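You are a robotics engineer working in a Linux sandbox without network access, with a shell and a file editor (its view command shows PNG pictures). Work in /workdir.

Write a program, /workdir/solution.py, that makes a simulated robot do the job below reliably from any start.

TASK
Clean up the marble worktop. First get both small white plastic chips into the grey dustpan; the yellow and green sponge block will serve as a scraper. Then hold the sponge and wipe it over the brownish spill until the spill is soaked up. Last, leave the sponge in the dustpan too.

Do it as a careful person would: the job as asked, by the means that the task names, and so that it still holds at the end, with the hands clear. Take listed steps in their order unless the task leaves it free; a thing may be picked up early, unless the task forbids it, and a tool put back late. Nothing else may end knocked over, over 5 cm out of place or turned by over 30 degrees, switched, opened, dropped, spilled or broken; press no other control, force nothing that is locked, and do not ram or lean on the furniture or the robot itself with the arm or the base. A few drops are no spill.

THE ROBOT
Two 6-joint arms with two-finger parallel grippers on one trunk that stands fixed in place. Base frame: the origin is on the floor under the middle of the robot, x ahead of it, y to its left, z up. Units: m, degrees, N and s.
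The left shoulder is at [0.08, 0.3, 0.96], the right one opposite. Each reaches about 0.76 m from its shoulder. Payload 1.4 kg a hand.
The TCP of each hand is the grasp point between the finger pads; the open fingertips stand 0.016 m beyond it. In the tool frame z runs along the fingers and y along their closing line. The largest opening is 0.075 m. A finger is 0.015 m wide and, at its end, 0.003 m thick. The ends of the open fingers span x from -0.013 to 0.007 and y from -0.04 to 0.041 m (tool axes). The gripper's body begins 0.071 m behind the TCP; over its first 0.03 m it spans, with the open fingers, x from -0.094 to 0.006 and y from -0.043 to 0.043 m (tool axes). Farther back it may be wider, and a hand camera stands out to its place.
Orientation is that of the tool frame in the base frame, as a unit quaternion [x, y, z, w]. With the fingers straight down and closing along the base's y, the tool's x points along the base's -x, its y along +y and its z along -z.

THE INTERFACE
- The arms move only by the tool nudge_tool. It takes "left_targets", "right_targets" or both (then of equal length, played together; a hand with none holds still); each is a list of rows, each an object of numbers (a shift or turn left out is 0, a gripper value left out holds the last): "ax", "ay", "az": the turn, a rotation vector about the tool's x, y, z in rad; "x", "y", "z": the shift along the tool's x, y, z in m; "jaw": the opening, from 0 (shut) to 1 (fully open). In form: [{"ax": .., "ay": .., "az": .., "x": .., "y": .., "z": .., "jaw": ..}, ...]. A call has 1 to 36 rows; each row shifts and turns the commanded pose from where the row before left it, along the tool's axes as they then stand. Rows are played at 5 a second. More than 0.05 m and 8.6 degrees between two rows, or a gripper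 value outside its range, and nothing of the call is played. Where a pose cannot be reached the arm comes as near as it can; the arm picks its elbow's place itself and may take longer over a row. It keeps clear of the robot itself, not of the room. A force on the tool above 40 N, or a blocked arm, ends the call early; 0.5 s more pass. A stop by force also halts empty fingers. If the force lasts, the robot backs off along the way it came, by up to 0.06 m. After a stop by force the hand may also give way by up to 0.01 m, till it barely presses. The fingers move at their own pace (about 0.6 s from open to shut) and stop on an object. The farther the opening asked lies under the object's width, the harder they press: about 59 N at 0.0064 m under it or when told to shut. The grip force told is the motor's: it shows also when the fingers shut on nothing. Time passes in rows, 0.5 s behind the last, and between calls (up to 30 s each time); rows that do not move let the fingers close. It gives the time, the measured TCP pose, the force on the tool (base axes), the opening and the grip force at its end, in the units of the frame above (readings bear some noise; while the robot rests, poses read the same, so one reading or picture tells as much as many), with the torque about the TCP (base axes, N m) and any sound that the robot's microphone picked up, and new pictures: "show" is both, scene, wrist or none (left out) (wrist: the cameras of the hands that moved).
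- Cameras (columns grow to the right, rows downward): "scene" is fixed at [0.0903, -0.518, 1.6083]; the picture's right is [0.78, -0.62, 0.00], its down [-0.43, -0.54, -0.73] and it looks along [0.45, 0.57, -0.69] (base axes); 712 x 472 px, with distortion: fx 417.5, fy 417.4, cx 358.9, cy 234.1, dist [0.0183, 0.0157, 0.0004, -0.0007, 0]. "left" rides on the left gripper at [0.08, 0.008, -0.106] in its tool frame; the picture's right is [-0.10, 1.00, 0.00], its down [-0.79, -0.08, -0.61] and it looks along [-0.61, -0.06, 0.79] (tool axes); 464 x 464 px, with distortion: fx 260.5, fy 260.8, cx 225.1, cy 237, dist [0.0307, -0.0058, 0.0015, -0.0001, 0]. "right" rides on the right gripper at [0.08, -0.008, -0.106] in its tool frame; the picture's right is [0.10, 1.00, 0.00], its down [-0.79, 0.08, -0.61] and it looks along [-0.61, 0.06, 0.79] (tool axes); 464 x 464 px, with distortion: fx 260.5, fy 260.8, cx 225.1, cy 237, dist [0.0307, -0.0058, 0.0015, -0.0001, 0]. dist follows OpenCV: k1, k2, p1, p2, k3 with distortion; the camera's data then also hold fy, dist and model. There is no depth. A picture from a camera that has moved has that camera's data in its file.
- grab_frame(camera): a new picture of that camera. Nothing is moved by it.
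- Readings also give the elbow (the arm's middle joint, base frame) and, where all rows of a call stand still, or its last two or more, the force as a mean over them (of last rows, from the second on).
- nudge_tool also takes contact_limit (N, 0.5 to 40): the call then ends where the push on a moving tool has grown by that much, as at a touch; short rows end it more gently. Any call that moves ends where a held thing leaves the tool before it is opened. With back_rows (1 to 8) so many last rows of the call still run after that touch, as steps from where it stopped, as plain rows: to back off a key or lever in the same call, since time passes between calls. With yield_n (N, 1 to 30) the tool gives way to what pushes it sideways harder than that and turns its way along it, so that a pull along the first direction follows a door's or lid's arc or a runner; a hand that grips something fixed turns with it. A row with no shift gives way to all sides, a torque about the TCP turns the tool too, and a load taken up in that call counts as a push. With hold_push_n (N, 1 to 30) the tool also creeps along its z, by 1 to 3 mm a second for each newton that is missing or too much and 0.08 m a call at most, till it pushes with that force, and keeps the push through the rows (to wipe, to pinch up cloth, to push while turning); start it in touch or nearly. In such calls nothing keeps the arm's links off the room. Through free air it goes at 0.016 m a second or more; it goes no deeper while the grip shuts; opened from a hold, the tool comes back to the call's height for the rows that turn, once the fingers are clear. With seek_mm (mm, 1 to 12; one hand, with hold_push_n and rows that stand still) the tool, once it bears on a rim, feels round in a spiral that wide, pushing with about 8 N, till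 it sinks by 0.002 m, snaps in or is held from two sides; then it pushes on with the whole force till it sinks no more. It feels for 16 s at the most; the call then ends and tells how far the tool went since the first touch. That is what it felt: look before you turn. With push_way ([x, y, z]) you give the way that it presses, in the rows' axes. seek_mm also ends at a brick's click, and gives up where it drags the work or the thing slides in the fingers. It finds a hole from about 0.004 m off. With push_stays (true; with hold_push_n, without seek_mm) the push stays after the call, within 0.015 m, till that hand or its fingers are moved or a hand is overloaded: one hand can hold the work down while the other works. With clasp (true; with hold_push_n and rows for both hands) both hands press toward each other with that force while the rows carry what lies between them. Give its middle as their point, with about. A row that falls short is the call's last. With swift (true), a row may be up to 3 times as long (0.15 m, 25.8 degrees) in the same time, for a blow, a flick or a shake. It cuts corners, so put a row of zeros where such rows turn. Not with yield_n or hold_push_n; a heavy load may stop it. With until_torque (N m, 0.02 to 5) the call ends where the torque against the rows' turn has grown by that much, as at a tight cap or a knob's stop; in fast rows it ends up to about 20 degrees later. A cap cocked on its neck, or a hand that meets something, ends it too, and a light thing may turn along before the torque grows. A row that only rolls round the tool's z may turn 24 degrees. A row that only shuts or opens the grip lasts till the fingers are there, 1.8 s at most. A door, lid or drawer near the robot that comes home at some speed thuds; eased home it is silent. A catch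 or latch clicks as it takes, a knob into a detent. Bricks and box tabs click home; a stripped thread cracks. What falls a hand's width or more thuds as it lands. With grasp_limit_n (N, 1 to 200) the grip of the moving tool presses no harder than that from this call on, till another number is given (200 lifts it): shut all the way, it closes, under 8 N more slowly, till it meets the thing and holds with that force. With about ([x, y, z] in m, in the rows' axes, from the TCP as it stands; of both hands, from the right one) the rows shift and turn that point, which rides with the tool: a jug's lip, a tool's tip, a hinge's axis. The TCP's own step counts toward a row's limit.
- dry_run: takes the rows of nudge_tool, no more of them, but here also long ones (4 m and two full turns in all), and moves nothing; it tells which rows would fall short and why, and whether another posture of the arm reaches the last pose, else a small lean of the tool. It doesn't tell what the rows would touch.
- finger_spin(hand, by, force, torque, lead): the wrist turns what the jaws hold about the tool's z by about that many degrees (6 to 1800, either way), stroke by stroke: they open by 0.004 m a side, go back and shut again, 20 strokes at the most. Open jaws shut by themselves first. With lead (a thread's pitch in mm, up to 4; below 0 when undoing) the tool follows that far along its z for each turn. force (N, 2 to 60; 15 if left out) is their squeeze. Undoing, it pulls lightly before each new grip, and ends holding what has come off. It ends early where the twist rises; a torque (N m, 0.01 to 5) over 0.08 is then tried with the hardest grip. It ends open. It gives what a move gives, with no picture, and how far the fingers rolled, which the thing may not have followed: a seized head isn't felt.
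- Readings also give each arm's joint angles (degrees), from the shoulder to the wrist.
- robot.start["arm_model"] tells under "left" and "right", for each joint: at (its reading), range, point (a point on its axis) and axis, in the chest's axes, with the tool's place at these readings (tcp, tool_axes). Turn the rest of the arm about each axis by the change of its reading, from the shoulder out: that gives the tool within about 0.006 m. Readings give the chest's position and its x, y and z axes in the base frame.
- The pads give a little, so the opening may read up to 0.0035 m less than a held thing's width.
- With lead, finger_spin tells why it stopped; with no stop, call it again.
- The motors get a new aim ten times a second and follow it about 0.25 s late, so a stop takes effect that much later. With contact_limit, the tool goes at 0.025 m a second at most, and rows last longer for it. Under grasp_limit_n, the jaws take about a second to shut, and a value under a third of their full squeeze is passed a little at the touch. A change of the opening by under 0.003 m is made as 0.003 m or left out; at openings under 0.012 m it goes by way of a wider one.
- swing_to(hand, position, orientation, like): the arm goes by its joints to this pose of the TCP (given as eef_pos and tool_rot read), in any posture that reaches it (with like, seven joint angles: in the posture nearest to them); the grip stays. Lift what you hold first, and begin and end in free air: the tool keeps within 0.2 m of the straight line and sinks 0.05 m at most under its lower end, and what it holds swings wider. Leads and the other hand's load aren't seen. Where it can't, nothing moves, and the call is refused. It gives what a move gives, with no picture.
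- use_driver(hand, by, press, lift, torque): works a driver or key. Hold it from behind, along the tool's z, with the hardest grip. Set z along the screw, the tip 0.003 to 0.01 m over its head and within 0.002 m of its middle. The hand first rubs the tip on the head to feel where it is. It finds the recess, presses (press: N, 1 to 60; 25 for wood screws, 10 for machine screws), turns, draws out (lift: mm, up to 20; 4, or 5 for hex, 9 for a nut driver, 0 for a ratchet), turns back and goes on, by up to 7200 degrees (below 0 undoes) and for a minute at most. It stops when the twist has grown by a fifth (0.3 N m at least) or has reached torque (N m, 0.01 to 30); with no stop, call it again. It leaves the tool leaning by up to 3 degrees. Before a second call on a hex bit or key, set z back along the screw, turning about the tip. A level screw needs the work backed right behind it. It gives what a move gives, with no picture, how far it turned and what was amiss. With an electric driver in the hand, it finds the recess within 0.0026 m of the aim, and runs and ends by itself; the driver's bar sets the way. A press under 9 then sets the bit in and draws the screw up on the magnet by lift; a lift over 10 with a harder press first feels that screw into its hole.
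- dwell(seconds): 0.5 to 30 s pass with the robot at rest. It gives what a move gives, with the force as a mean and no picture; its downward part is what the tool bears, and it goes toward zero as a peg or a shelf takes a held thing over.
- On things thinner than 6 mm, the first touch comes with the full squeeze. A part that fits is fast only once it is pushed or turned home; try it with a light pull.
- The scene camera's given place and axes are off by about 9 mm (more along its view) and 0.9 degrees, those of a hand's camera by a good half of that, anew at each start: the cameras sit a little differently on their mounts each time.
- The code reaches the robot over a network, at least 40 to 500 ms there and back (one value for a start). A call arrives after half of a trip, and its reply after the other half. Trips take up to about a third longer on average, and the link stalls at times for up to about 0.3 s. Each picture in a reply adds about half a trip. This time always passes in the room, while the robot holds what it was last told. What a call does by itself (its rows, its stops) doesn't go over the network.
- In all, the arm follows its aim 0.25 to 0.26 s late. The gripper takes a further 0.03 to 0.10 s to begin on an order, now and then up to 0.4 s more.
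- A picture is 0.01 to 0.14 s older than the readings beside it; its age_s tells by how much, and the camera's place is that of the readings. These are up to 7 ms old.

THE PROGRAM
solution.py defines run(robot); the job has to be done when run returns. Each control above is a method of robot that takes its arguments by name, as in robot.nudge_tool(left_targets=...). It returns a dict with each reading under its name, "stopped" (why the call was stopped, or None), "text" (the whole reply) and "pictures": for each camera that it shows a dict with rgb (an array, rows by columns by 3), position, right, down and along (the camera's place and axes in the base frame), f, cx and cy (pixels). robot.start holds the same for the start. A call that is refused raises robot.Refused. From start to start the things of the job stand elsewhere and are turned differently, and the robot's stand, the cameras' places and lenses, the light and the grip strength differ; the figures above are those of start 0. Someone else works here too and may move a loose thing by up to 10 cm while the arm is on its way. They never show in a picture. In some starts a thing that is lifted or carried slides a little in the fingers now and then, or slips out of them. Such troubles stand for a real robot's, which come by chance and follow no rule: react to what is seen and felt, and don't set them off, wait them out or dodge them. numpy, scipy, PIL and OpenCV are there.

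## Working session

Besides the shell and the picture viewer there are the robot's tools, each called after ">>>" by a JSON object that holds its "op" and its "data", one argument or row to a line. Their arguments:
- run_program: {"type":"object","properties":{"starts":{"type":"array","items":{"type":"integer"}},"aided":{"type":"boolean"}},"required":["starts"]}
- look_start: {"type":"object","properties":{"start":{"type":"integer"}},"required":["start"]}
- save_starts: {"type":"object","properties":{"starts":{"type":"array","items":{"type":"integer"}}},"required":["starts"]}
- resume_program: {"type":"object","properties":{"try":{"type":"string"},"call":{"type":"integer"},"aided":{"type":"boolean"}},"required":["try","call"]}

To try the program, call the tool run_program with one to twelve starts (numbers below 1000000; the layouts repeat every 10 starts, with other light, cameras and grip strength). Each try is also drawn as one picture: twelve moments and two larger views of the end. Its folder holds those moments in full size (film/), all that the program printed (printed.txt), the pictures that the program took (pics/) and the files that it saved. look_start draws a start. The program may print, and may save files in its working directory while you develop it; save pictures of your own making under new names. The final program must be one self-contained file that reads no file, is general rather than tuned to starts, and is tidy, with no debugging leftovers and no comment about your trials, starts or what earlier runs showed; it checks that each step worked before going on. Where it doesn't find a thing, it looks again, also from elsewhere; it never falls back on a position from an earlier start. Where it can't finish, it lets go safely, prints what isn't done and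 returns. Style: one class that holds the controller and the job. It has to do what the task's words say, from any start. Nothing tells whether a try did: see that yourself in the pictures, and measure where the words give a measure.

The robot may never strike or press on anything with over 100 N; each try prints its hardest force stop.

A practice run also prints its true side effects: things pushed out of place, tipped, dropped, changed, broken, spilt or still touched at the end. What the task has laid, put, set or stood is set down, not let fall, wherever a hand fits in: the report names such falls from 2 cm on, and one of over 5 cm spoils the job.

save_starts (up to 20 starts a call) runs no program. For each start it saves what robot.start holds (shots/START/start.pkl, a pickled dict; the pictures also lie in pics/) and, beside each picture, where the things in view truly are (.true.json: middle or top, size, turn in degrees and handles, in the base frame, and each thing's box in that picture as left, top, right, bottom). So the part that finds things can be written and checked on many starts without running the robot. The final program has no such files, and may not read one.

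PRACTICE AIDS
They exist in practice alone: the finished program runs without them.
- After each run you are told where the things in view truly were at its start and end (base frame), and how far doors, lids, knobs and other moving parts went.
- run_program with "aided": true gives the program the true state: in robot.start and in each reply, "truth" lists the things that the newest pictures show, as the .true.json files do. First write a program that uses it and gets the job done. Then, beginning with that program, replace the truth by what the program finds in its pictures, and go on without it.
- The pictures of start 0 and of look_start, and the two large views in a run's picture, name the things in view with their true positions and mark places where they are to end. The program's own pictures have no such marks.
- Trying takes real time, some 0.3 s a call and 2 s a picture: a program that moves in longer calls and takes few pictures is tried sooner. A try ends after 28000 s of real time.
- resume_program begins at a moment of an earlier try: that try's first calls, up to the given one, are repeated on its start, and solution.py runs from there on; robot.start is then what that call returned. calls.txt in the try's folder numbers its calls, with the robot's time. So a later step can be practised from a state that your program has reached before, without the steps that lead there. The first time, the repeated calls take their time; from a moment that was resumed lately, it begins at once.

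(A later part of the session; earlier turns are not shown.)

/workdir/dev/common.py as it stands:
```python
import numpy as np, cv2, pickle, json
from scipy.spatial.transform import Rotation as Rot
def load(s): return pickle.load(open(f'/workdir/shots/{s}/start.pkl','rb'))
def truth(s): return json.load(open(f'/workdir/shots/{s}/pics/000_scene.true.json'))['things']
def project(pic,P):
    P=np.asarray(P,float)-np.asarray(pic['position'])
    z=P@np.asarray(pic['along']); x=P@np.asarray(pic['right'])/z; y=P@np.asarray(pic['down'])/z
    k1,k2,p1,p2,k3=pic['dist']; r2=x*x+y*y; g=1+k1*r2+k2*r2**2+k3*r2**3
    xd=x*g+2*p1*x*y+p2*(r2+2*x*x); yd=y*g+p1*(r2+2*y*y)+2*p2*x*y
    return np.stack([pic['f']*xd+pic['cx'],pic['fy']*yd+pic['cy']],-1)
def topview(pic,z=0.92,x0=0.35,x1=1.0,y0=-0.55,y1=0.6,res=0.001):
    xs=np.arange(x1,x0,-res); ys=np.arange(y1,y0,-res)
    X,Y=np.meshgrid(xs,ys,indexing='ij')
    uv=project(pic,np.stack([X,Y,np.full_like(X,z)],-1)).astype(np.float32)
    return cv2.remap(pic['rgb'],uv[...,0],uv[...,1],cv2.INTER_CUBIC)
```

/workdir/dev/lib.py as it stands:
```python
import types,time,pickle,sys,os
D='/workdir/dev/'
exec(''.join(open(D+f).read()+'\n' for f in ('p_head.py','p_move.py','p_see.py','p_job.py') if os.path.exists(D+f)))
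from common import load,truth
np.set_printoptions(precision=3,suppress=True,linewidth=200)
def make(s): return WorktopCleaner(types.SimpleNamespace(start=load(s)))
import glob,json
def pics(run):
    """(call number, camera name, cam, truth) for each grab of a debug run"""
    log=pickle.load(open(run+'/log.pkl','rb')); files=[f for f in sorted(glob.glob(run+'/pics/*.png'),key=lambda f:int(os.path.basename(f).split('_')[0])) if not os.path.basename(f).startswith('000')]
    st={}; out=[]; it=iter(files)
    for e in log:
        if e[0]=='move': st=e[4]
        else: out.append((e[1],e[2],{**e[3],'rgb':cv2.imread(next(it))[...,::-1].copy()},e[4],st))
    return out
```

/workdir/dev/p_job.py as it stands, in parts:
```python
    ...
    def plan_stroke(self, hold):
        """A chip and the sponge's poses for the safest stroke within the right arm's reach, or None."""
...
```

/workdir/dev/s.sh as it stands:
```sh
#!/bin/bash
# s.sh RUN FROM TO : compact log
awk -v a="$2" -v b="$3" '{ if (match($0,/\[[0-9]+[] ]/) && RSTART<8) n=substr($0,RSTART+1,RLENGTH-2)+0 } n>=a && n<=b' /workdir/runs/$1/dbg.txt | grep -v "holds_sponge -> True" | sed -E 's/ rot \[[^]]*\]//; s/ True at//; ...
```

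```bash
cd /workdir/dev; grep -nE "chips_in|scrape_once|lift_pan|TRUE corner|TRUE dust|lay_sp|!!" ../runs/037_start59/dbg.txt | sed -E 's/  +/ /g' | cut -c1-140 | tail -44
```

```text
33:[30] chips_in -> ([ 0.601 -0.218 0.92 ], [ 0.636 -0.27 0.92 ]) 
35:[32 40s] lay_sponge left 0.5143 0.45 10
46: !! 41 stopped in row 3 (left hand): the held thing left the tool; the commanded pose is now the measured one ["left joints allow a turn 
72: [58 78s] lift_pan_along left (0.13, 43) ([ 0.569 -0.06 -0.5 ], [ 0.538 -0.03 9.062], [ 0.523 -0.048 18.625], [ 0.512 -0.058 28.188])
87: TRUE dustpa [0.555, -0.009, 0.952] -142.0 0 [0.92, 0.984] C=[ 0.507 -0.047 0.952]
95: [76 109s] lift_pan_along right (0.13, 36) ([ 0.509 -0.05 39. ], [ 0.502 -0.02 48.25 ], [ 0.504 -0.012 57.5 ], [ 0.511 -0.01 66.75 ])
110: TRUE dustpa [0.534, 0.054, 0.952] -103.0 0 [0.92, 0.984] C=[ 0.52 -0.006 0.952]
115:[92] chips_in -> ([ 0.602 -0.218 0.92 ], [ 0.636 -0.27 0.92 ]) 
117:[93 134s] lay_sponge left 0.4743 -0.125 -15
130: !! 104 stopped in row 3 (left hand): the held thing left the tool; the commanded pose is now the measured one ["left joints allow a tur
180:[144] chips_in -> ([ 0.599 -0.223 0.92 ], [ 0.631 -0.276 0.92 ]) 
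181:[144 205s] scrape_once [ 0.631 -0.276 0.92 ] <(23, 3)>
213: TRUE corner [0.528, -0.002, 0.932] 116.0 1 [0.924, 0.94]
214: TRUE corner [0.475, -0.111, 0.93] 77.0 6 [0.92, 0.939]
216: [171] chips_in -> ([ 0.531 -0.004 0.92 ], [ 0.475 -0.117 0.92 ]) 
217:[171 261s] scrape_once [ 0.475 -0.117 0.92 ] <(8, 3)>
246: TRUE corner [0.528, -0.001, 0.932] 116.0 1 [0.924, 0.94]
249: [195] chips_in -> ([ 0.475 -0.118 0.92 ], [ 0.53 -0.004 0.92 ]) 
250:[195 304s] scrape_once [ 0.475 -0.118 0.92 ] <(8, 3)>
278: TRUE corner [0.475, -0.111, 0.93] 76.0 6 [0.92, 0.939]
281: [218] chips_in -> ([ 0.531 -0.004 0.92 ], [ 0.475 -0.118 0.92 ]) 
282:[218 346s] scrape_once [ 0.475 -0.118 0.92 ] <(8, 3)>
311: TRUE corner [0.475, -0.112, 0.93] 76.0 5 [0.92, 0.939]
313: [242] chips_in -> ([ 0.475 -0.118 0.92 ], [ 0.53 -0.004 0.92 ]) 
315:[242 389s] lay_sponge right 0.4705 -0.17 -30
329:[252 403s] lay_sponge left 0.5105 0.45 10
332: [252 403s] lay_sponge right 0.4705 -0.17 -30
345: !! 262 stopped in row 3 (right hand): the held thing left the tool; the commanded pose is now the measured one ["right joints allow a t
376: !! 288 stopped in row 3 (left hand): the held thing left the tool; the commanded pose is now the measured one ["left joints allow a tur
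396: TRUE corner [0.477, -0.112, 0.93] 66.0 6 [0.92, 0.939]
401: [306 482s] lift_pan_along right (0.13, 36) ([ 0.521 -0.013 77.25 ], [ 0.508 0.026 67.531], [ 0.501 0.036 57.812], [ 0.498 -0.016 48.094
415: TRUE corner [0.525, -0.059, 0.941] 68.0 6 [0.931, 0.951]
416: TRUE dustpa [0.571, -0.026, 0.956] -151.0 5 [0.908, 1.004] C=[ 0.517 -0.056 0.956]
417: TRUE corner [0.468, -0.134, 0.928] 78.0 0 [0.92, 0.936]
422: [323 513s] lift_pan_along left (0.115, 38) ([ 0.512 -0.061 28.156], [ 0.519 -0.05 18.604], [ 0.535 -0.03 9.052], [ 0.561 -0.065 -0.5 ])
435: TRUE corner [0.579, -0.079, 0.94] 39.0 5 [0.93, 0.949]
436: TRUE dustpa [0.632, -0.071, 0.955] 179.0 5 [0.91, 1.001] C=[ 0.571 -0.07 0.955]
437: TRUE corner [0.467, -0.134, 0.928] 78.0 0 [0.92, 0.936]
439:[337] chips_in -> ([ 0.588 -0.078 0.92 ]) 
497:[380] chips_in -> ([ 0.588 -0.078 0.92 ]) 
499:[380 608s] lay_sponge left 0.5519 -0.00989 -3.5
516: TRUE corner [0.58, -0.079, 0.94] 39.0 5 [0.93, 0.949]
517: TRUE dustpa [0.633, -0.071, 0.955] 180.0 5 [0.91, 1.001] C=[ 0.572 -0.071 0.955]
518: TRUE corner [0.468, -0.135, 0.928] 78.0 2 [0.92, 0.937]
```

```bash
cd /workdir/dev; n=$(grep -E "lift_pan_along" ../runs/037_start58/dbg.txt | sed -n 3p | sed -E 's/ *\[([0-9]+).*/\1/'); ./s.sh 037_start58 $n $((n+55)) | cut -c1-160
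```

```text
 [245] find_pan -> [0.543 0.088 89.] 
 [245 377s] lift_pan_along right (0.115, 38) ([0.544 0.088 88.5], [0.529 0.086 79.475], [0.518 0.086 70.45], [0.51 0.086 61.425])
 [246] r [0.426 0.094 0.958] err [4. -2. 6.] F [-6.5, -7.1, -1.2] w 0.075
 [247] r [0.426 0.099 0.957] err [5. 2. 5.] F [-6.6, -6.9, -0.5] w 0.075
 [248] r [0.429 0.102 0.955] err [7. 6. 11.] F [-0.8, -2.0, 5.8] w 0.075
 [249] jaws -> 0.0028 
 [250] r [0.417 0.098 0.96] err [-5. 1. -14.] F [-9.1, -6.7, -1.2] w 0.0028
 [251] r [0.415 0.094 0.962] err [-6. -3. -11.] F [-4.0, -2.8, -1.3] w 0.0028
 [252] r [0.4 0.138 0.96] err [-5. -11. -14.] F [-6.4, -8.6, -5.0] w 0.0028
 [253] r [0.426 0.158 0.967] err [0. -0. -7.] F [0.2, 1.1, -1.7] w 0.0028
 [254] r [0.427 0.16 0.96] err [1. 2. 1.] F [5.3, 6.4, 2.8] w 0.0028
 [255] r [0.427 0.16 0.959] err [1. -0. 15.] F [3.6, 6.3, 4.6] w 0.0028
 [256] jaws -> 0.075 
 [257] r [0.421 0.15 0.983] err [8. 3. -12.] F [8.9, 10.2, 3.1] w 0.075
 [258] r [0.413 0.144 0.996] err [-0. -3. 1.] F [-2.7, -5.1, -3.2] w 0.075
 [259] r [0.404 0.133 1.019] err [0. 1. -6.] F [6.8, 9.4, 2.9] w 0.075
 [260] r [0.163 -0.53 1.026] err [-2. -4. 1.] F [1.9, -2.4, 1.9] w 0.075
 T corner [0.444, 0.161, 0.932] 43.0 1 [0.924, 0.94]
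 T dustpa [0.542, 0.105, 0.952] -137.0 0 [0.92, 0.984] C=[0.497 0.063 0.952]
 T corner [0.499, 0.065, 0.932] -41.0 1 [0.924, 0.94]
 [261] find_pan -> [0.503 0.059 43.125] 
 [262] l [0.4 0.132 1.009] err [-2. 0. -1.] F [-3.7, 5.4, -3.6] w 0.0747
 [263] l [0.403 0.13 1.003] err [1. -1. 2.] F [0.2, -1.1, 1.4] w 0.0747
 [264] find_pan -> [0.502 0.061 42.125] 
 [264 410s] lift_pan_along left (0.13, 36) ([0.503 0.059 43.125], [0.51 0.036 34.15], [0.518 0.04 25.175], [0.53 0.054 16.2])
 [265] l [0.437 0.164 0.96] err [2. 2. 6.] F [-0.8, -1.4, 1.3] w 0.0747
 [266] l [0.434 0.163 0.952] err [-0. 1. -1.] F [2.0, -3.2, 2.3] w 0.0747
 [267] l [0.433 0.162 0.946] err [-1. -0. 1.] F [-0.6, 0.8, 1.0] w 0.0747
 [268] jaws -> 0.0177 
 [269] jaws -> 0.075 
 [270] l [0.42 0.152 0.986] err [-0. 2. -9.] F [-1.5, 2.0, -2.8] w 0.075
 [271] l [0.419 0.152 1.031] err [-1. 0. 6.] F [-4.6, 4.1, -4.3] w 0.075
 [272] l [0.166 0.525 1.026] err [1. -2. 1.] F [3.8, 3.1, 3.2] w 0.075
 T corner [0.441, 0.165, 0.932] 43.0 1 [0.924, 0.94]
 T dustpa [0.541, 0.106, 0.952] -137.0 0 [0.92, 0.984] C=[0.496 0.064 0.952]
 T corner [0.497, 0.066, 0.932] -41.0 1 [0.924, 0.94]
 [273] find_pan -> [0.501 0.062 41.875] 
 [274] l [0.397 0.135 1.007] err [-4. -1. -3.] F [-3.9, 4.7, -4.1] w 0.075
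 [275] l [0.402 0.133 1.005] err [1. -3. 5.] F [-2.7, 0.4, 0.2] w 0.075
 [276] find_pan -> [0.501 0.062 41.875] 
 [276 432s] lift_pan_along left (0.13, 36) ([0.501 0.062 41.875], [0.511 0.034 33.15], [0.519 0.04 24.425], [0.531 0.054 15.7])
 [277] l [0.434 0.17 0.952] err [0. 4. -2.] F [-5.6, 3.5, -2.6] w 0.075
 [278] l [0.437 0.167 0.947] err [3. -0. 2.] F [2.0, -2.1, 0.9] w 0.075
 [279] jaws -> 0.0177 
 [280] jaws -> 0.0747 
 [281] l [0.422 0.156 0.985] err [-2. 2. -10.] F [-1.3, 3.0, -3.7] w 0.0747
 [282] l [0.421 0.155 1.032] err [-2. -1. 7.] F [-4.1, 3.5, -3.4] w 0.0747
 [283] l [0.166 0.526 1.028] err [0. -0. 3.] F [3.5, 2.7, 2.2] w 0.0747
 T corner [0.441, 0.166, 0.932] 42.0 1 [0.924, 0.94]
 T dustpa [0.54, 0.105, 0.952] -138.0 0 [0.92, 0.984] C=[0.494 0.064 0.952]
 T corner [0.496, 0.065, 0.932] -42.0 1 [0.924, 0.94]
 [284] find_pan -> [0.499 0.062 40.625] 
 [285] l [0.398 0.137 1.009] err [-3. -1. -1.] F [-4.7, 5.0, -5.1] w 0.0747
 [286] l [0.401 0.137 1.005] err [1. -2. 4.] F [-0.3, -1.6, 2.2] w 0.0747
 [287] find_pan -> [0.499 0.062 40.625] 
 [287 454s] lift_pan_along left (0.13, 36) ([0.499 0.062 40.625], [0.511 0.036 32.15], [0.52 0.04 23.675], [0.531 0.056 15.2])
 [288] l [0.436 0.171 0.956] err [1. 3. 2.] F [0.3, -2.0, 2.5] w 0.0747
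 [289] l [0.435 0.168 0.946] err [0. 1. 0.] F [1.7, -0.3, 1.4] w 0.0747
 [290] jaws -> 0.0177 
 [291] jaws -> 0.0745 
 [292] l [0.421 0.158 0.983] err [-1. 1. -12.] F [0.6, 0.1, -2.4] w 0.0745
 [293] l [0.42 0.157 1.035] err [-1. -1. 10.] F [-4.4, 5.3, -4.0] w 0.0745
 [294] l [0.167 0.524 1.027] err [1. -2. 2.] F [3.8, 4.0, 3.4] w 0.0745
 T corner [0.441, 0.168, 0.932] 40.0 1 [0.924, 0.94]
 T dustpa [0.538, 0.104, 0.952] -140.0 0 [0.92, 0.984] C=[0.491 0.064 0.952]
 T corner [0.493, 0.065, 0.932] -44.0 1 [0.924, 0.94]
 [295] find_pan -> [0.496 0.062 39.125] 
 [296] l [0.395 0.143 1.012] err [-4. 2. 2.] F [-4.7, 5.6, -3.4] w 0.0745
 [297] l [0.402 0.141 1.003] err [2. -0. 3.] F [2.7, -2.1, 3.0] w 0.0745
 [298] find_pan -> [0.496 0.062 39.125] 
 [298 475s] lift_pan_along left (0.13, 36) ([0.496 0.062 39.125], [0.512 0.036 30.95], [0.521 0.04 22.775], [0.532 0.056 14.6])
 [299] l [0.433 0.169 0.956] err [-1. -1. 2.] F [-2.8, 1.7, 0.4] w 0.0745
 [300] l [0.434 0.169 0.945] err [-0. -1. -1.] F [-0.5, -0.4, 2.2] w 0.0745
```

```bash
cd /workdir/dev; grep -E "\] r |press|TRUE (sp|cor)" ../runs/037_start59/dbg.txt | awk '/\[17[2-9]\]|\[18[0-9]\]|\[19[0-9]\]|\[20[0-9]\]|\[21[0-8]\]/' | sed -E 's/ True at//; s/  +/ /g' | cut -c1-150; cat x_turn.tpl | head -50; cat l.sh; python3 - <<'E'
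import pickle
from lib import *
S=pickle.load(open('../runs/037_start59/snaps.pkl','rb'))
for n in (171,195,218):
    j=make(59); j.__dict__.update(pickle.loads(S[n])); chip,poses=j.plan_stroke(j.grip['hold']); print(n,j.pan,j.grip['hold'],j.grip['height'],chip,'\n',poses)
E
```

```text
 [175] l press [0.535 0.05 0.936] F [1.9, -0.8, 5.9] w 0.0083
 [176] r [ 0.497 -0.447 1.019] err [-1. 1. -5.] rot [ 0. 0.3 -0. ] F [0.1, -0.8, -2.8] w 0.0368
 [177] r [ 0.401 -0.147 1. ] err [-0. 0. 6.] rot [-0.4 -0.3 0.2] F [-4.3, -4.6, -3.3] w 0.0368
 [178] r [ 0.403 -0.146 0.985] err [1. 1. 5.] rot [-0.7 -0.3 0.9] F [-0.1, 0.3, 2.1] w 0.0368
 [180] r [ 0.404 -0.148 0.956] err [ 2. -1. 0.] rot [-0.1 -0.3 0.2] F [-3.0, -2.1, 0.6] w 0.0368
 [181] r press [ 0.403 -0.148 0.94 ] F [-0.9, 0.3, 2.8] w 0.0368
 [182] r False at [ 0.417 -0.136 0.931] err [-36. -25. -9.] rot [ 6.7 -0.3 -7.6] F [-12.5, -6.1, 4.8] w 0.0365
 [183] r False at [ 0.419 -0.137 0.947] err [ 17. 11. -23.] rot [-2.9 0.1 3. ] F [2.8, 6.0, 2.9] w 0.0368
 [184] r [ 0.379 -0.152 0.964] err [15. 9. -5.] rot [-2.9 -0.1 3.7] F [4.3, 4.1, 1.4] w 0.0368
 [191] r [ 0.376 -0.154 0.983] err [-2. -2. -4.] rot [ 0.4 -0.1 -0.3] F [0.3, 0.0, -1.5] w 0.0368
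 [192] r [ 0.496 -0.446 1.022] err [-3. 1. -2.] rot [-0.5 0.8 1. ] F [1.4, 1.0, -0.8] w 0.0368
 [193] r [ 0.502 -0.448 0.987] err [ 3. -1. 7.] rot [-0.2 -1.2 0.3] F [3.6, -2.1, 2.8] w 0.0368
 [199] l press [0.536 0.051 0.936] F [2.9, -2.3, 7.8] w 0.007
 [200] r [ 0.502 -0.447 1.02 ] err [ 1. 0. -5.] rot [ 0. 0.2 -0. ] F [-6.6, 2.2, -4.5] w 0.0368
 [201] r [ 0.399 -0.147 0.998] err [-3. 1. 4.] rot [-1.1 0.1 0.1] F [-0.5, -1.2, 0.8] w 0.0368
 [202] r [ 0.403 -0.148 0.982] err [1. 0. 2.] rot [ 0.3 -0.2 -0.1] F [0.1, 1.0, 2.4] w 0.0368
 [204] r [ 0.403 -0.148 0.956] err [1. 0. 1.] rot [ 0.1 -0.3 0.1] F [2.5, 0.9, 2.2] w 0.0368
 [205] r press [ 0.402 -0.148 0.937] F [-2.2, -0.1, 2.0] w 0.0368
 [206] r False at [ 0.417 -0.136 0.927] err [-37. -25. -10.] rot [ 7.3 -0.3 -7.6] F [-13.7, -7.2, 4.8] w 0.0365
 [207] r False at [ 0.418 -0.136 0.941] err [ 16. 11. -25.] rot [-2.9 0.1 2.6] F [2.1, 4.3, 1.7] w 0.0368
 [208] r [ 0.404 -0.14 0.963] err [13. 8. 0.] rot [-3.1 -0.1 3.8] F [5.9, 5.6, 2.2] w 0.0368
 [214] r [ 0.403 -0.142 0.98 ] err [-1. -2. -4.] rot [ 0.1 -0. -0. ] F [-1.4, -0.9, -2.9] w 0.0368
 [215] r [ 0.499 -0.447 1.026] err [ 0. -1. 2.] rot [-0.4 0.3 1. ] F [2.5, -0.4, 0.2] w 0.0368
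 [216] r [ 0.499 -0.447 0.982] err [-0. -0. 2.] rot [-0.2 -0.3 0.1] F [3.0, -2.1, 1.4] w 0.0368
_pr = WorktopCleaner.press
WorktopCleaner.press = lambda self, h, f, *a: _pr(self, h, 12 if h == 'left' else f, *a)
def _run(self):
    f1, m1, g1, f2, m2, off = PARAMS
    chip = min(self.loose_chips(), key=lambda c: norm(c[:2] - self.pan[:2])); yaw = self.pan[2]
    inside = lambda p: relative(p, *self.pan)[0][0] + PAN_HALF_DEPTH
    def onward(start, way, goal):
        length = max(goal - inside(start), 0.01) / np.cos(np.radians(way))
        return np.linspace(start, start + length * heading(yaw + way), LAST_STEPS + 1)[1:]
    track = np.array([chip - 0.035 * heading(yaw + m1), chip])
    track = np.vstack([track, onward(chip, m1, g1)]); track = np.vstack([track, onward(track[-1], m2, 0.115)])
    ways = yaw + np.r_[[f1] * 5, (f1 + f2) / 2, f2, f2]
    middles = track - (SPONGE[1] / 2 + 0.011) * heading(ways) - off * heading(ways - 90)
    poses = np.c_[middles[:, :2], ways - 90]
    print(poses, [self.reaches('right', [self.held(*p, 0)]) for p in poses], gaps(self.pan_walls(), *poses.T).min())
    self.scrape_once(chip, poses)
WorktopCleaner.run = _run
#!/bin/bash
r=$(ls -d /workdir/runs/* | tail -1); head -8 $r/dbg.txt | tail -1 | grep -o '\] \[.*'; ./s.sh $(basename $r) 0 1000 | awk '/r press/{p=1} /lookout/{p=0} p' | grep -v '\] l ' | cut -c1-100
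171 [ 0.522 -0.014 77.25 ] (42, 0.012) 0.03025196942538577 [ 0.476 -0.117  0.92 ] 
 [[  0.409  -0.157 -54.75 ]
 [  0.437  -0.137 -54.75 ]
 [  0.445  -0.131 -54.75 ]
 [  0.453  -0.126 -54.75 ]
 [  0.46   -0.12  -54.75 ]
 [  0.474  -0.102 -27.75 ]
 [  0.493  -0.075  -0.75 ]
 [  0.493  -0.041  -0.75 ]]
195 [ 0.522 -0.014 77.25 ] (42, 0.012) 0.03025196942538577 [ 0.476 -0.118  0.92 ] 
 [[  0.409  -0.158 -54.75 ]
 [  0.437  -0.138 -54.75 ]
 [  0.445  -0.132 -54.75 ]
 [  0.453  -0.126 -54.75 ]
 [  0.461  -0.121 -54.75 ]
 [  0.475  -0.102 -27.75 ]
 [  0.494  -0.075  -0.75 ]
 [  0.494  -0.041  -0.75 ]]
218 [ 0.522 -0.014 77.25 ] (42, 0.012) 0.03025196942538577 [ 0.476 -0.118  0.92 ] 
 [[  0.409  -0.158 -54.75 ]
 [  0.437  -0.138 -54.75 ]
 [  0.445  -0.132 -54.75 ]
 [  0.454  -0.126 -54.75 ]
 [  0.462  -0.12  -54.75 ]
 [  0.475  -0.102 -27.75 ]
 [  0.494  -0.075  -0.75 ]
 [  0.495  -0.041  -0.75 ]]
```

```bash
cd /workdir/dev && wc -l p_*.py && cat p_head.py && cat p_move.py
```

```text
  174 p_head.py
  790 p_job.py
  186 p_move.py
  221 p_see.py
 1371 total
"""Clean the worktop: scrape both chips into the dustpan, wipe up the spill, stow the sponge.

The dustpan opens toward the worktop's edge, so the hands first turn it to face the chips.
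The sponge goes to the right hand by way of the worktop, and that hand scrapes the chips in.
The dustpan is put back; then the left hand wipes up the spill and lays the sponge in the pan.

Lengths are in metres and angles in degrees, in the base frame. A tool attitude is an azimuth
(the compass direction that the fingers point to) and a tilt (forward from straight down).
"""
from itertools import product

import cv2
import numpy as np
from numpy.linalg import norm
from scipy.optimize import least_squares
from scipy.spatial.transform import Rotation

TOP = 0.92                                   # height of the worktop
SPONGE = np.array([0.092, 0.063, 0.031])     # length, width, height
PAD = 0.008                                  # thickness of the sponge's green layer
CHIP = np.array([0.034, 0.016, 0.016])
PAN_HALF_DEPTH, PAN_HALF_WIDTH = 0.11, 0.122
PAN = 2 * np.array([PAN_HALF_DEPTH, PAN_HALF_WIDTH])
PAN_LIP, PAN_FLOOR, PAN_WALL, PAN_HANDLE = 0.041, 0.004, 0.046, 0.233
MAP_X, MAP_Y, CELL = (0.34, 0.90), (-0.60, 0.66), 0.002   # the top view's extent and cell size
UP = np.array([0.0, 0.0, 1.0])

HANDS = {"left": 1, "right": -1}             # with the sign of each one's side
SHOULDERS = {hand: np.array([0.06, 0.3 * side, TOP]) for hand, side in HANDS.items()}   # seen from above
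JOINTS = [0, 1, 3, 4, 5, 6]                  # the readings of the six joints that move
JOINT_MARGINS = np.array([2, 2, 31, 7, 2, 2])  # kept from the joints' ends; most at the stretched elbow
ARM_RADIUS = 0.055
CAMERA = np.array([0.08, 0.0, -0.106])       # a hand camera and the open fingertips, in tool axes
FINGERTIPS = np.array([[0.004, -0.039, 0.0155], [0.004, 0.039, 0.0155]])

CLEAR = TOP + 0.105                          # a TCP this high passes over the dustpan
GRIP_HEIGHT = 0.024                          # of the TCP above the sponge's foot
DROOP = 0.005                                # how much lower the sponge hangs once it is lifted
SPONGE_OPENING = 0.48                        # squeezed any narrower, the sponge rolls over between the fingers
SPONGE_SQUEEZE, SCRAPE_FORCE, WIPE_FORCE, HOLD_FORCE = 12, 2, 3, 12   # N
STROKE_SHAPES = list(product(range(40, 151, 10), (12, 24), (-45, 35),
                             (-0.07, -0.045, -0.02, 0.005, 0.03), (-0.01, 0.006, 0.022)))
STROKE_DEPTHS = (0.12, 0.105, 0.09)          # how far behind the dustpan's lip a chip is left
OBLIQUE = (-42, 50)                          # ways across the lip, from the dustpan's axis
LAST_STEPS = 3                               # a stroke's poses across the lip, and again beyond it
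# Holds on the sponge, the best first: the hand's tilt, and how far the TCP lies behind the sponge's middle.
HOLDS = [(36, 0.012), (42, 0.012), (30, 0.012), (22, 0.012), (12, 0.012), (45, 0.012), (45, 0.026)]
FAR_HOLDS = [(42, 0.012), (45, 0.012), (45, 0.026), (45, 0.037)]   # with more tilt the camera would scrape
# Pinches on the dustpan's wall, the best first: the depth from the lip, and the hand's tilt.
PAN_GRIPS = [(0.13, 36), (0.115, 38), (0.13, 43), (0.11, 44), (0.095, 45), (0.08, 45)]
SPARE_PAN_GRIPS = [(0.13, 22), (0.13, 8), (0.09, 25), (0.065, 45), (0.05, 45)]
PAN_LIFT = 0.03                              # how high the dustpan is carried
PAN_ROOM = 0.222                             # how far from the edge the turned dustpan may reach


def heading(angle):
    """Level unit vector of a compass direction."""
    angle = np.radians(angle)
    return np.stack([np.cos(angle), np.sin(angle), 0 * angle], -1)


def bearing(vector):
    return np.degrees(np.arctan2(vector[..., 1], vector[..., 0]))


def nearest_turn(angle, to, period=180):
    """The equivalent of an angle that lies nearest to another."""
    return (angle - to + period / 2) % period - period / 2 + to


def attitude(azimuth, tilt):
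    return Rotation.from_euler("ZY", [azimuth, -tilt], degrees=True).as_matrix() @ np.diag([-1.0, 1.0, -1.0])


def turn_between(start, end, axes=np.eye(3)):
    """The rotation vector from one attitude to another, in the first one's axes unless these are given."""
    return axes @ Rotation.from_matrix(start.T @ end).as_rotvec()


def placed(points, x, y, yaw):
    """Points of a thing's own frame in the base frame, for one pose or arrays of poses."""
    x, y, yaw = (np.asarray(v, float)[..., None] for v in (x, y, np.radians(yaw)))
    a, b, h = np.asarray(points, float).T
    return np.stack(np.broadcast_arrays(x + a * np.cos(yaw) - b * np.sin(yaw),
                                        y + a * np.sin(yaw) + b * np.cos(yaw), TOP + h), -1)


def relative(points, x, y, yaw):
    """The reverse of placed, on the level: how far points lie ahead of a pose and to its left."""
    x, y, yaw = (np.asarray(v, float)[..., None] for v in (x, y, np.radians(yaw)))
    dx, dy = np.asarray(points)[..., 0] - x, np.asarray(points)[..., 1] - y
    return dx * np.cos(yaw) + dy * np.sin(yaw), dy * np.cos(yaw) - dx * np.sin(yaw)


def gaps(points, x, y, yaw, size=SPONGE):
    """Distances of points from the outline of a sponge, or another box, at this pose or these poses."""
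    ahead, left = np.abs(relative(np.reshape(points, (-1, 3)), x, y, yaw))
    return np.hypot(np.maximum(ahead - size[0] / 2, 0), np.maximum(left - size[1] / 2, 0))


def holding(x, y, azimuth, hold, height):
    """The tool pose that holds the sponge's middle at x, y, with the TCP at a height over the worktop."""
    tilt, back = hold
    return placed([(-back, 0, height)], x, y, azimuth)[0], attitude(azimuth, tilt)


def rounded_box(length, width, low, high, radius=0.006):
    """Outline points of an upright box with rounded corners."""
    ring = [np.sign(heading(q + 45)) * [length / 2 - radius, width / 2 - radius, 0] + radius * heading(q + a)
            for q in (0, 90, 180, 270) for a in (0, 30, 60, 90)]
    return np.vstack([np.array(ring) + h * UP for h in (low, high)])


def project(cam, points):
    rel = np.asarray(points, float) - cam["position"]
    depth = np.maximum(rel @ cam["along"], 1e-3)
    x, y = rel @ cam["right"] / depth, rel @ cam["down"] / depth
    k1, k2, p1, p2, k3 = cam["dist"]
    r2 = np.minimum(x * x + y * y, 3.0)
    gain = 1 + r2 * (k1 + r2 * (k2 + r2 * k3))
    u = x * gain + 2 * p1 * x * y + p2 * (r2 + 2 * x * x)
    v = y * gain + p1 * (r2 + 2 * y * y) + 2 * p2 * x * y
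    return np.stack([cam["f"] * u + cam["cx"], cam["fy"] * v + cam["cy"]], -1)


def cast(cam, pixels, z):
    """Where the rays through these pixels meet a level plane."""
    matrix = np.array([[cam["f"], 0, cam["cx"]], [0, cam["fy"], cam["cy"]], [0, 0, 1]])
    flat = cv2.undistortPoints(np.asarray(pixels, float).reshape(-1, 1, 2), matrix, np.asarray(cam["dist"]))[:, 0]
    rays = flat[:, :1] * cam["right"] + flat[:, 1:] * cam["down"] + cam["along"]
    return cam["position"] + rays * (z - cam["position"][2]) / np.minimum(rays[:, 2:], -1e-3)


def sample(image, pixels):
    """Image values at fractional pixels of any array shape; NaN outside the image."""
    pixels = np.asarray(pixels, np.float32)
    flat = pixels.reshape(-1, 2)
    rows = np.resize(flat, (len(flat) // 1024 + 1, 1024, 2))
    values = cv2.remap(image, rows, None, cv2.INTER_LINEAR, borderValue=(np.nan,) * 4)
    return values.reshape(-1, *image.shape[2:])[:len(flat)].reshape(pixels.shape[:-1] + image.shape[2:])


def moved_camera(cam, shift, turn, pivot):
    """The camera after a turn (rotation vector, rad) about a point, and a shift."""
    rot = Rotation.from_rotvec(turn).as_matrix()
    axes = {name: rot @ cam[name] for name in ("right", "down", "along")}
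    return {**cam, **axes, "position": pivot + rot @ (cam["position"] - pivot) + shift}


def log_colours(cam):
    return np.log(cam["rgb"].astype(np.float32) + 8)


def fine_detail(rgb):
    """How much brighter than its surroundings each pixel is."""
    grey = cv2.GaussianBlur(cv2.cvtColor(np.ascontiguousarray(rgb), cv2.COLOR_RGB2GRAY), (0, 0), 0.8)
    return np.log((grey + 8.0) / (cv2.medianBlur(grey, 31) + 8.0))


def blobs(mask, least):
    """Masks of the connected patches with at least so many pixels, the largest first."""
    count, labels, stats, _ = cv2.connectedComponentsWithStats(mask.astype(np.uint8))
    order = sorted(range(1, count), key=lambda i: -stats[i, cv2.CC_STAT_AREA])
    return [labels == i for i in order if stats[i, cv2.CC_STAT_AREA] >= least]


def morph(mask, operation, size):
    disc = cv2.getStructuringElement(cv2.MORPH_ELLIPSE, (size, size))
    return cv2.morphologyEx(mask.astype(np.uint8), operation, disc) > 0


def around(mask, speck, width):
    """The surroundings of a mask, without its specks."""
    return morph(morph(mask, cv2.MORPH_OPEN, speck), cv2.MORPH_DILATE, width)
class WorktopCleaner:
    def __init__(self, robot):
        self.robot = robot
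        self.state = dict(robot.start)
        self.mounts = {hand: np.zeros(3) for hand in HANDS}   # hand cameras' offsets, in tool axes
        self.leans = {hand: np.zeros(3) for hand in HANDS}    # hands' true attitudes less their readings
        self.sinks = {hand: 0.007 for hand in HANDS}          # how far the hands lie below their readings
        self.disparity = np.zeros(3)        # the right hand's measure of a place less the left one's
        self.sightings = []                 # scene pixels of places that a hand has measured
        self.scene_error = np.zeros(6)      # shift and turn that put the scene camera right
        self.edge = None                    # x of the worktop's front edge
        self.pan = self.pan_home = None     # x, y and yaw
        self.pan_untouched = True
        self.chips, self.clutter, self.spill = [], [], None
        self.tried = []                     # where the chips lay that strokes were aimed at
        self.before = {}                    # scene pictures from before the dustpan and the chips were moved
        self.sponge = None                  # where it was last seen or left
        self.grip = None                    # how the sponge is held
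        self.undone = {"chips": "scrape the chips into the dustpan and put it back",
                       "spill": "wipe up the spill", "sponge": "leave the sponge in the dustpan"}

    # ------------------------------------------------------------------ arms

    def pose(self, hand):
        position = self.state[f"{hand}_eef_pos"] - self.sinks[hand] * UP
        return position, Rotation.from_quat(self.state[f"{hand}_tool_rot"]).as_matrix()

    def joints(self, hand):
        return np.radians(self.state[f"{hand}_joint angles"])[JOINTS]

    def chain(self, hand, joints):
        """The tool's pose at these joint angles, with each joint's axis and a point on it."""
        model = self.robot.start["arm_model"][hand]
        turn, shift = np.array(self.state["chest axes"], float).T, self.state["chest position"] - self.sinks[hand] * UP
        axes, points = [], []
        for i, angle in zip(JOINTS, joints):
            axis, point = np.array(model["axis"][i]), np.array(model["point"][i])
            axes.append(turn @ axis)
            points.append(turn @ point + shift)
            turn = turn @ cv2.Rodrigues(axis * (angle - np.radians(model["at"][i])))[0]
            shift = points[-1] - turn @ point
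        return (turn @ model["tcp"] + shift, turn @ np.array(model["tool_axes"]).T), np.array(axes), np.array(points)

    def solve(self, hand, pose):
        """Joint angles for a pose, or None if it is not well within reach."""
        model = self.robot.start["arm_model"][hand]
        low, high = np.radians(np.array(model["range"])[JOINTS].T + [JOINT_MARGINS, -JOINT_MARGINS])
        joints = np.radians(model["at"])[JOINTS]
        for _ in range(40):
            (position, rotation), axes, points = self.chain(hand, joints)
            miss = np.r_[pose[0] - position, 0.3 * turn_between(rotation, pose[1], rotation)]
            if norm(miss) < 5e-4:
                return joints
            jacobian = np.vstack([np.cross(axes, position - points).T, 0.3 * axes.T])
            step = jacobian.T @ np.linalg.solve(jacobian @ jacobian.T + 1e-4 * np.eye(6), miss)
            joints = np.clip(joints + step * min(1, 0.4 / np.abs(step).max()), low, high)
        return None

    def reaches(self, hand, poses):
        return all(self.solve(hand, pose) is not None for pose in poses)

    def first_in_reach(self, hand, poses):
        """The first of these poses that the hand reaches, or else the last."""
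        return next((pose for pose in poses if self.reaches(hand, [pose])), poses[-1])

    def hidden(self, cam, places, postures=None, radius=ARM_RADIUS):
        """Which places the arms hide from a camera, as they stand or at the given joint angles."""
        balls = []
        for hand, joints in (postures or {hand: self.joints(hand) for hand in HANDS}).items():
            (position, rotation), _, points = self.chain(hand, joints)
            spine = [*points[1:], position - 0.04 * rotation[:, 2], position + rotation @ CAMERA]
            balls += [np.linspace(a, b, 7) for a, b in zip(spine, spine[1:])]
        balls = np.vstack(balls) - cam["position"]
        rays = np.asarray(places) - cam["position"]
        along = (rays / norm(rays, axis=-1, keepdims=True)) @ balls.T
        return (((balls ** 2).sum(1) - along ** 2 < radius ** 2) & (along > 0.15)).any(-1)

    def play(self, hand, rows, **options):
        """Run rows; False if something stopped them."""
        for first in range(0, len(rows), 36):
            self.state.update(self.robot.nudge_tool(**{f"{hand}_targets": rows[first:first + 36]}, **options))
            if self.state["stopped"]:
                return False
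        return True

    def jaws(self, hand, opening, squeeze=200):
        """Open or shut the fingers; gives the width that they come to."""
        self.play(hand, [{"jaw": opening}, {"x": 0.0}], grasp_limit_n=squeeze)
        return self.state[f"{hand}_width"]

    def squeezes_sponge(self, hand):
        return self.state[f"{hand}_grip_force"] > 1.5 and self.state[f"{hand}_width"] > 0.015

    def follow(self, hand, poses, step=0.03, **options):
        """Move through poses in straight lines; True if the hand gets to the last.

        The rows start from the measured pose, so each call also makes up for the arm's sag and lag.
        If the soft sponge is reported lost while the fingers still squeeze it, the move goes on.
        """
        for _ in range(4):
            position, rotation = self.pose(hand)
            rows, places, goals = [], [], []
            for i, (goal, facing) in enumerate(poses):
                way, turn = goal - position, turn_between(rotation, facing)
                count = int(max(norm(way), 0.32 * norm(turn)) / step) + 1
                for _ in range(count):
                    row = np.r_[rotation.T @ way, turn] / count
                    rows.append(dict(zip(("x", "y", "z", "ax", "ay", "az"), row.tolist())))
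                    position, rotation = position + way / count, rotation @ cv2.Rodrigues(turn / count)[0]
                    places.append(position)
                    goals.append(i)
            if self.play(hand, rows, **options):
                return norm(self.pose(hand)[0] - position) < 0.025
            if not ("left the tool" in self.state["stopped"] and self.squeezes_sponge(hand)):
                break
            poses = poses[goals[np.argmin(norm(places - self.pose(hand)[0], axis=1))]:]
        return False

    @staticmethod
    def pressing(rotation, force):
        """The options that keep a tool pressed straight down, during a call and after it."""
        return {"hold_push_n": force, "push_way": (rotation.T @ -UP).tolist(), "push_stays": True}

    def press(self, hand, force, rows=10):
        self.play(hand, [{"x": 0.0}] * rows, **self.pressing(self.pose(hand)[1], force))

    def slide(self, hand, poses, force, step):
        """Move through poses on the level, pressed on what lies under the tool."""
        position, rotation = self.pose(hand)
        level = [(np.r_[goal[:2], position[2]], facing) for goal, facing in poses]
        return self.follow(hand, level, step, **self.pressing(rotation, force))

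    def settle(self, hand, pose, tolerance, step=0.02, tries=4):
        """Move to a pose in free air, and correct until the hand reads it."""
        for _ in range(tries):
            if not self.follow(hand, [pose], step):
                return False
            if np.abs(self.pose(hand)[0] - pose[0]).max() < tolerance:
                break
        return True

    def travel(self, hand, pose):
        """Swing to a pose by the joints, which keeps them in range, without sinking on the way."""
        start, end = self.joints(hand), self.solve(hand, pose)
        if end is None:
            return False
        floor = [-np.inf, -np.inf, min(self.pose(hand)[0][2], pose[0][2])]
        count = int(np.degrees(np.abs(end - start)).max() / 7) + 1
        way = [self.chain(hand, joints)[0] for joints in np.linspace(start, end, count + 1)[1:-1]]
        way = [(np.maximum(position, floor), rotation) for position, rotation in way]
        return self.follow(hand, way + [pose], 0.045)

    def above(self, hand, pose, height):
        """A pose at about this height over the given one, drawn back as far as the reach needs."""
        back = heading(bearing(self.chain(hand, self.joints(hand))[2][0] - pose[0]))
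        for lower, inward in (*product((0, 0.015, 0.03), (0, 0.015, 0.03)), (0.03, 0.06)):
            lifted = np.r_[pose[0][:2], max(height - lower, pose[0][2])] + inward * back, pose[1]
            if self.reaches(hand, [lifted]):
                return lifted
        return pose

    def rise(self, hand, height):
        """Lift the hand to about a height, at first straight up; True if it gets there."""
        position, rotation = self.pose(hand)
        first = position + np.clip(height - position[2], 0, 0.022) * UP, rotation
        top = self.above(hand, first, height)
        way = [first, top] if self.reaches(hand, [first]) else [top]
        for _ in range(4):
            if self.pose(hand)[0][2] > top[0][2] - 0.012:
                return True
            self.follow(hand, way, 0.022)
            way = [top]
        return self.pose(hand)[0][2] > min(top[0][2] - 0.012, TOP + 0.07)

    def go(self, hand, pose, height=CLEAR):
        """Rise to a height, cross over to a pose and come down to it; True if the hand gets there."""
        over = self.above(hand, pose, height)
        return (self.rise(hand, height) and self.travel(hand, over)
                and (norm(over[0] - pose[0]) < 0.002 or self.follow(hand, [pose])))

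    def rest(self, hand):
        """Take an empty hand aside, out of the other's way and of the scene camera's view."""
        way = 65 * HANDS[hand]
        pose = SHOULDERS[hand] + (CLEAR - TOP) * UP + 0.25 * heading(way), attitude(way, 20)
        if norm(self.pose(hand)[0] - pose[0]) > 0.03 and not any(self.go(hand, pose) for _ in range(3)):
            raise RuntimeError(f"the {hand} arm is blocked")
```

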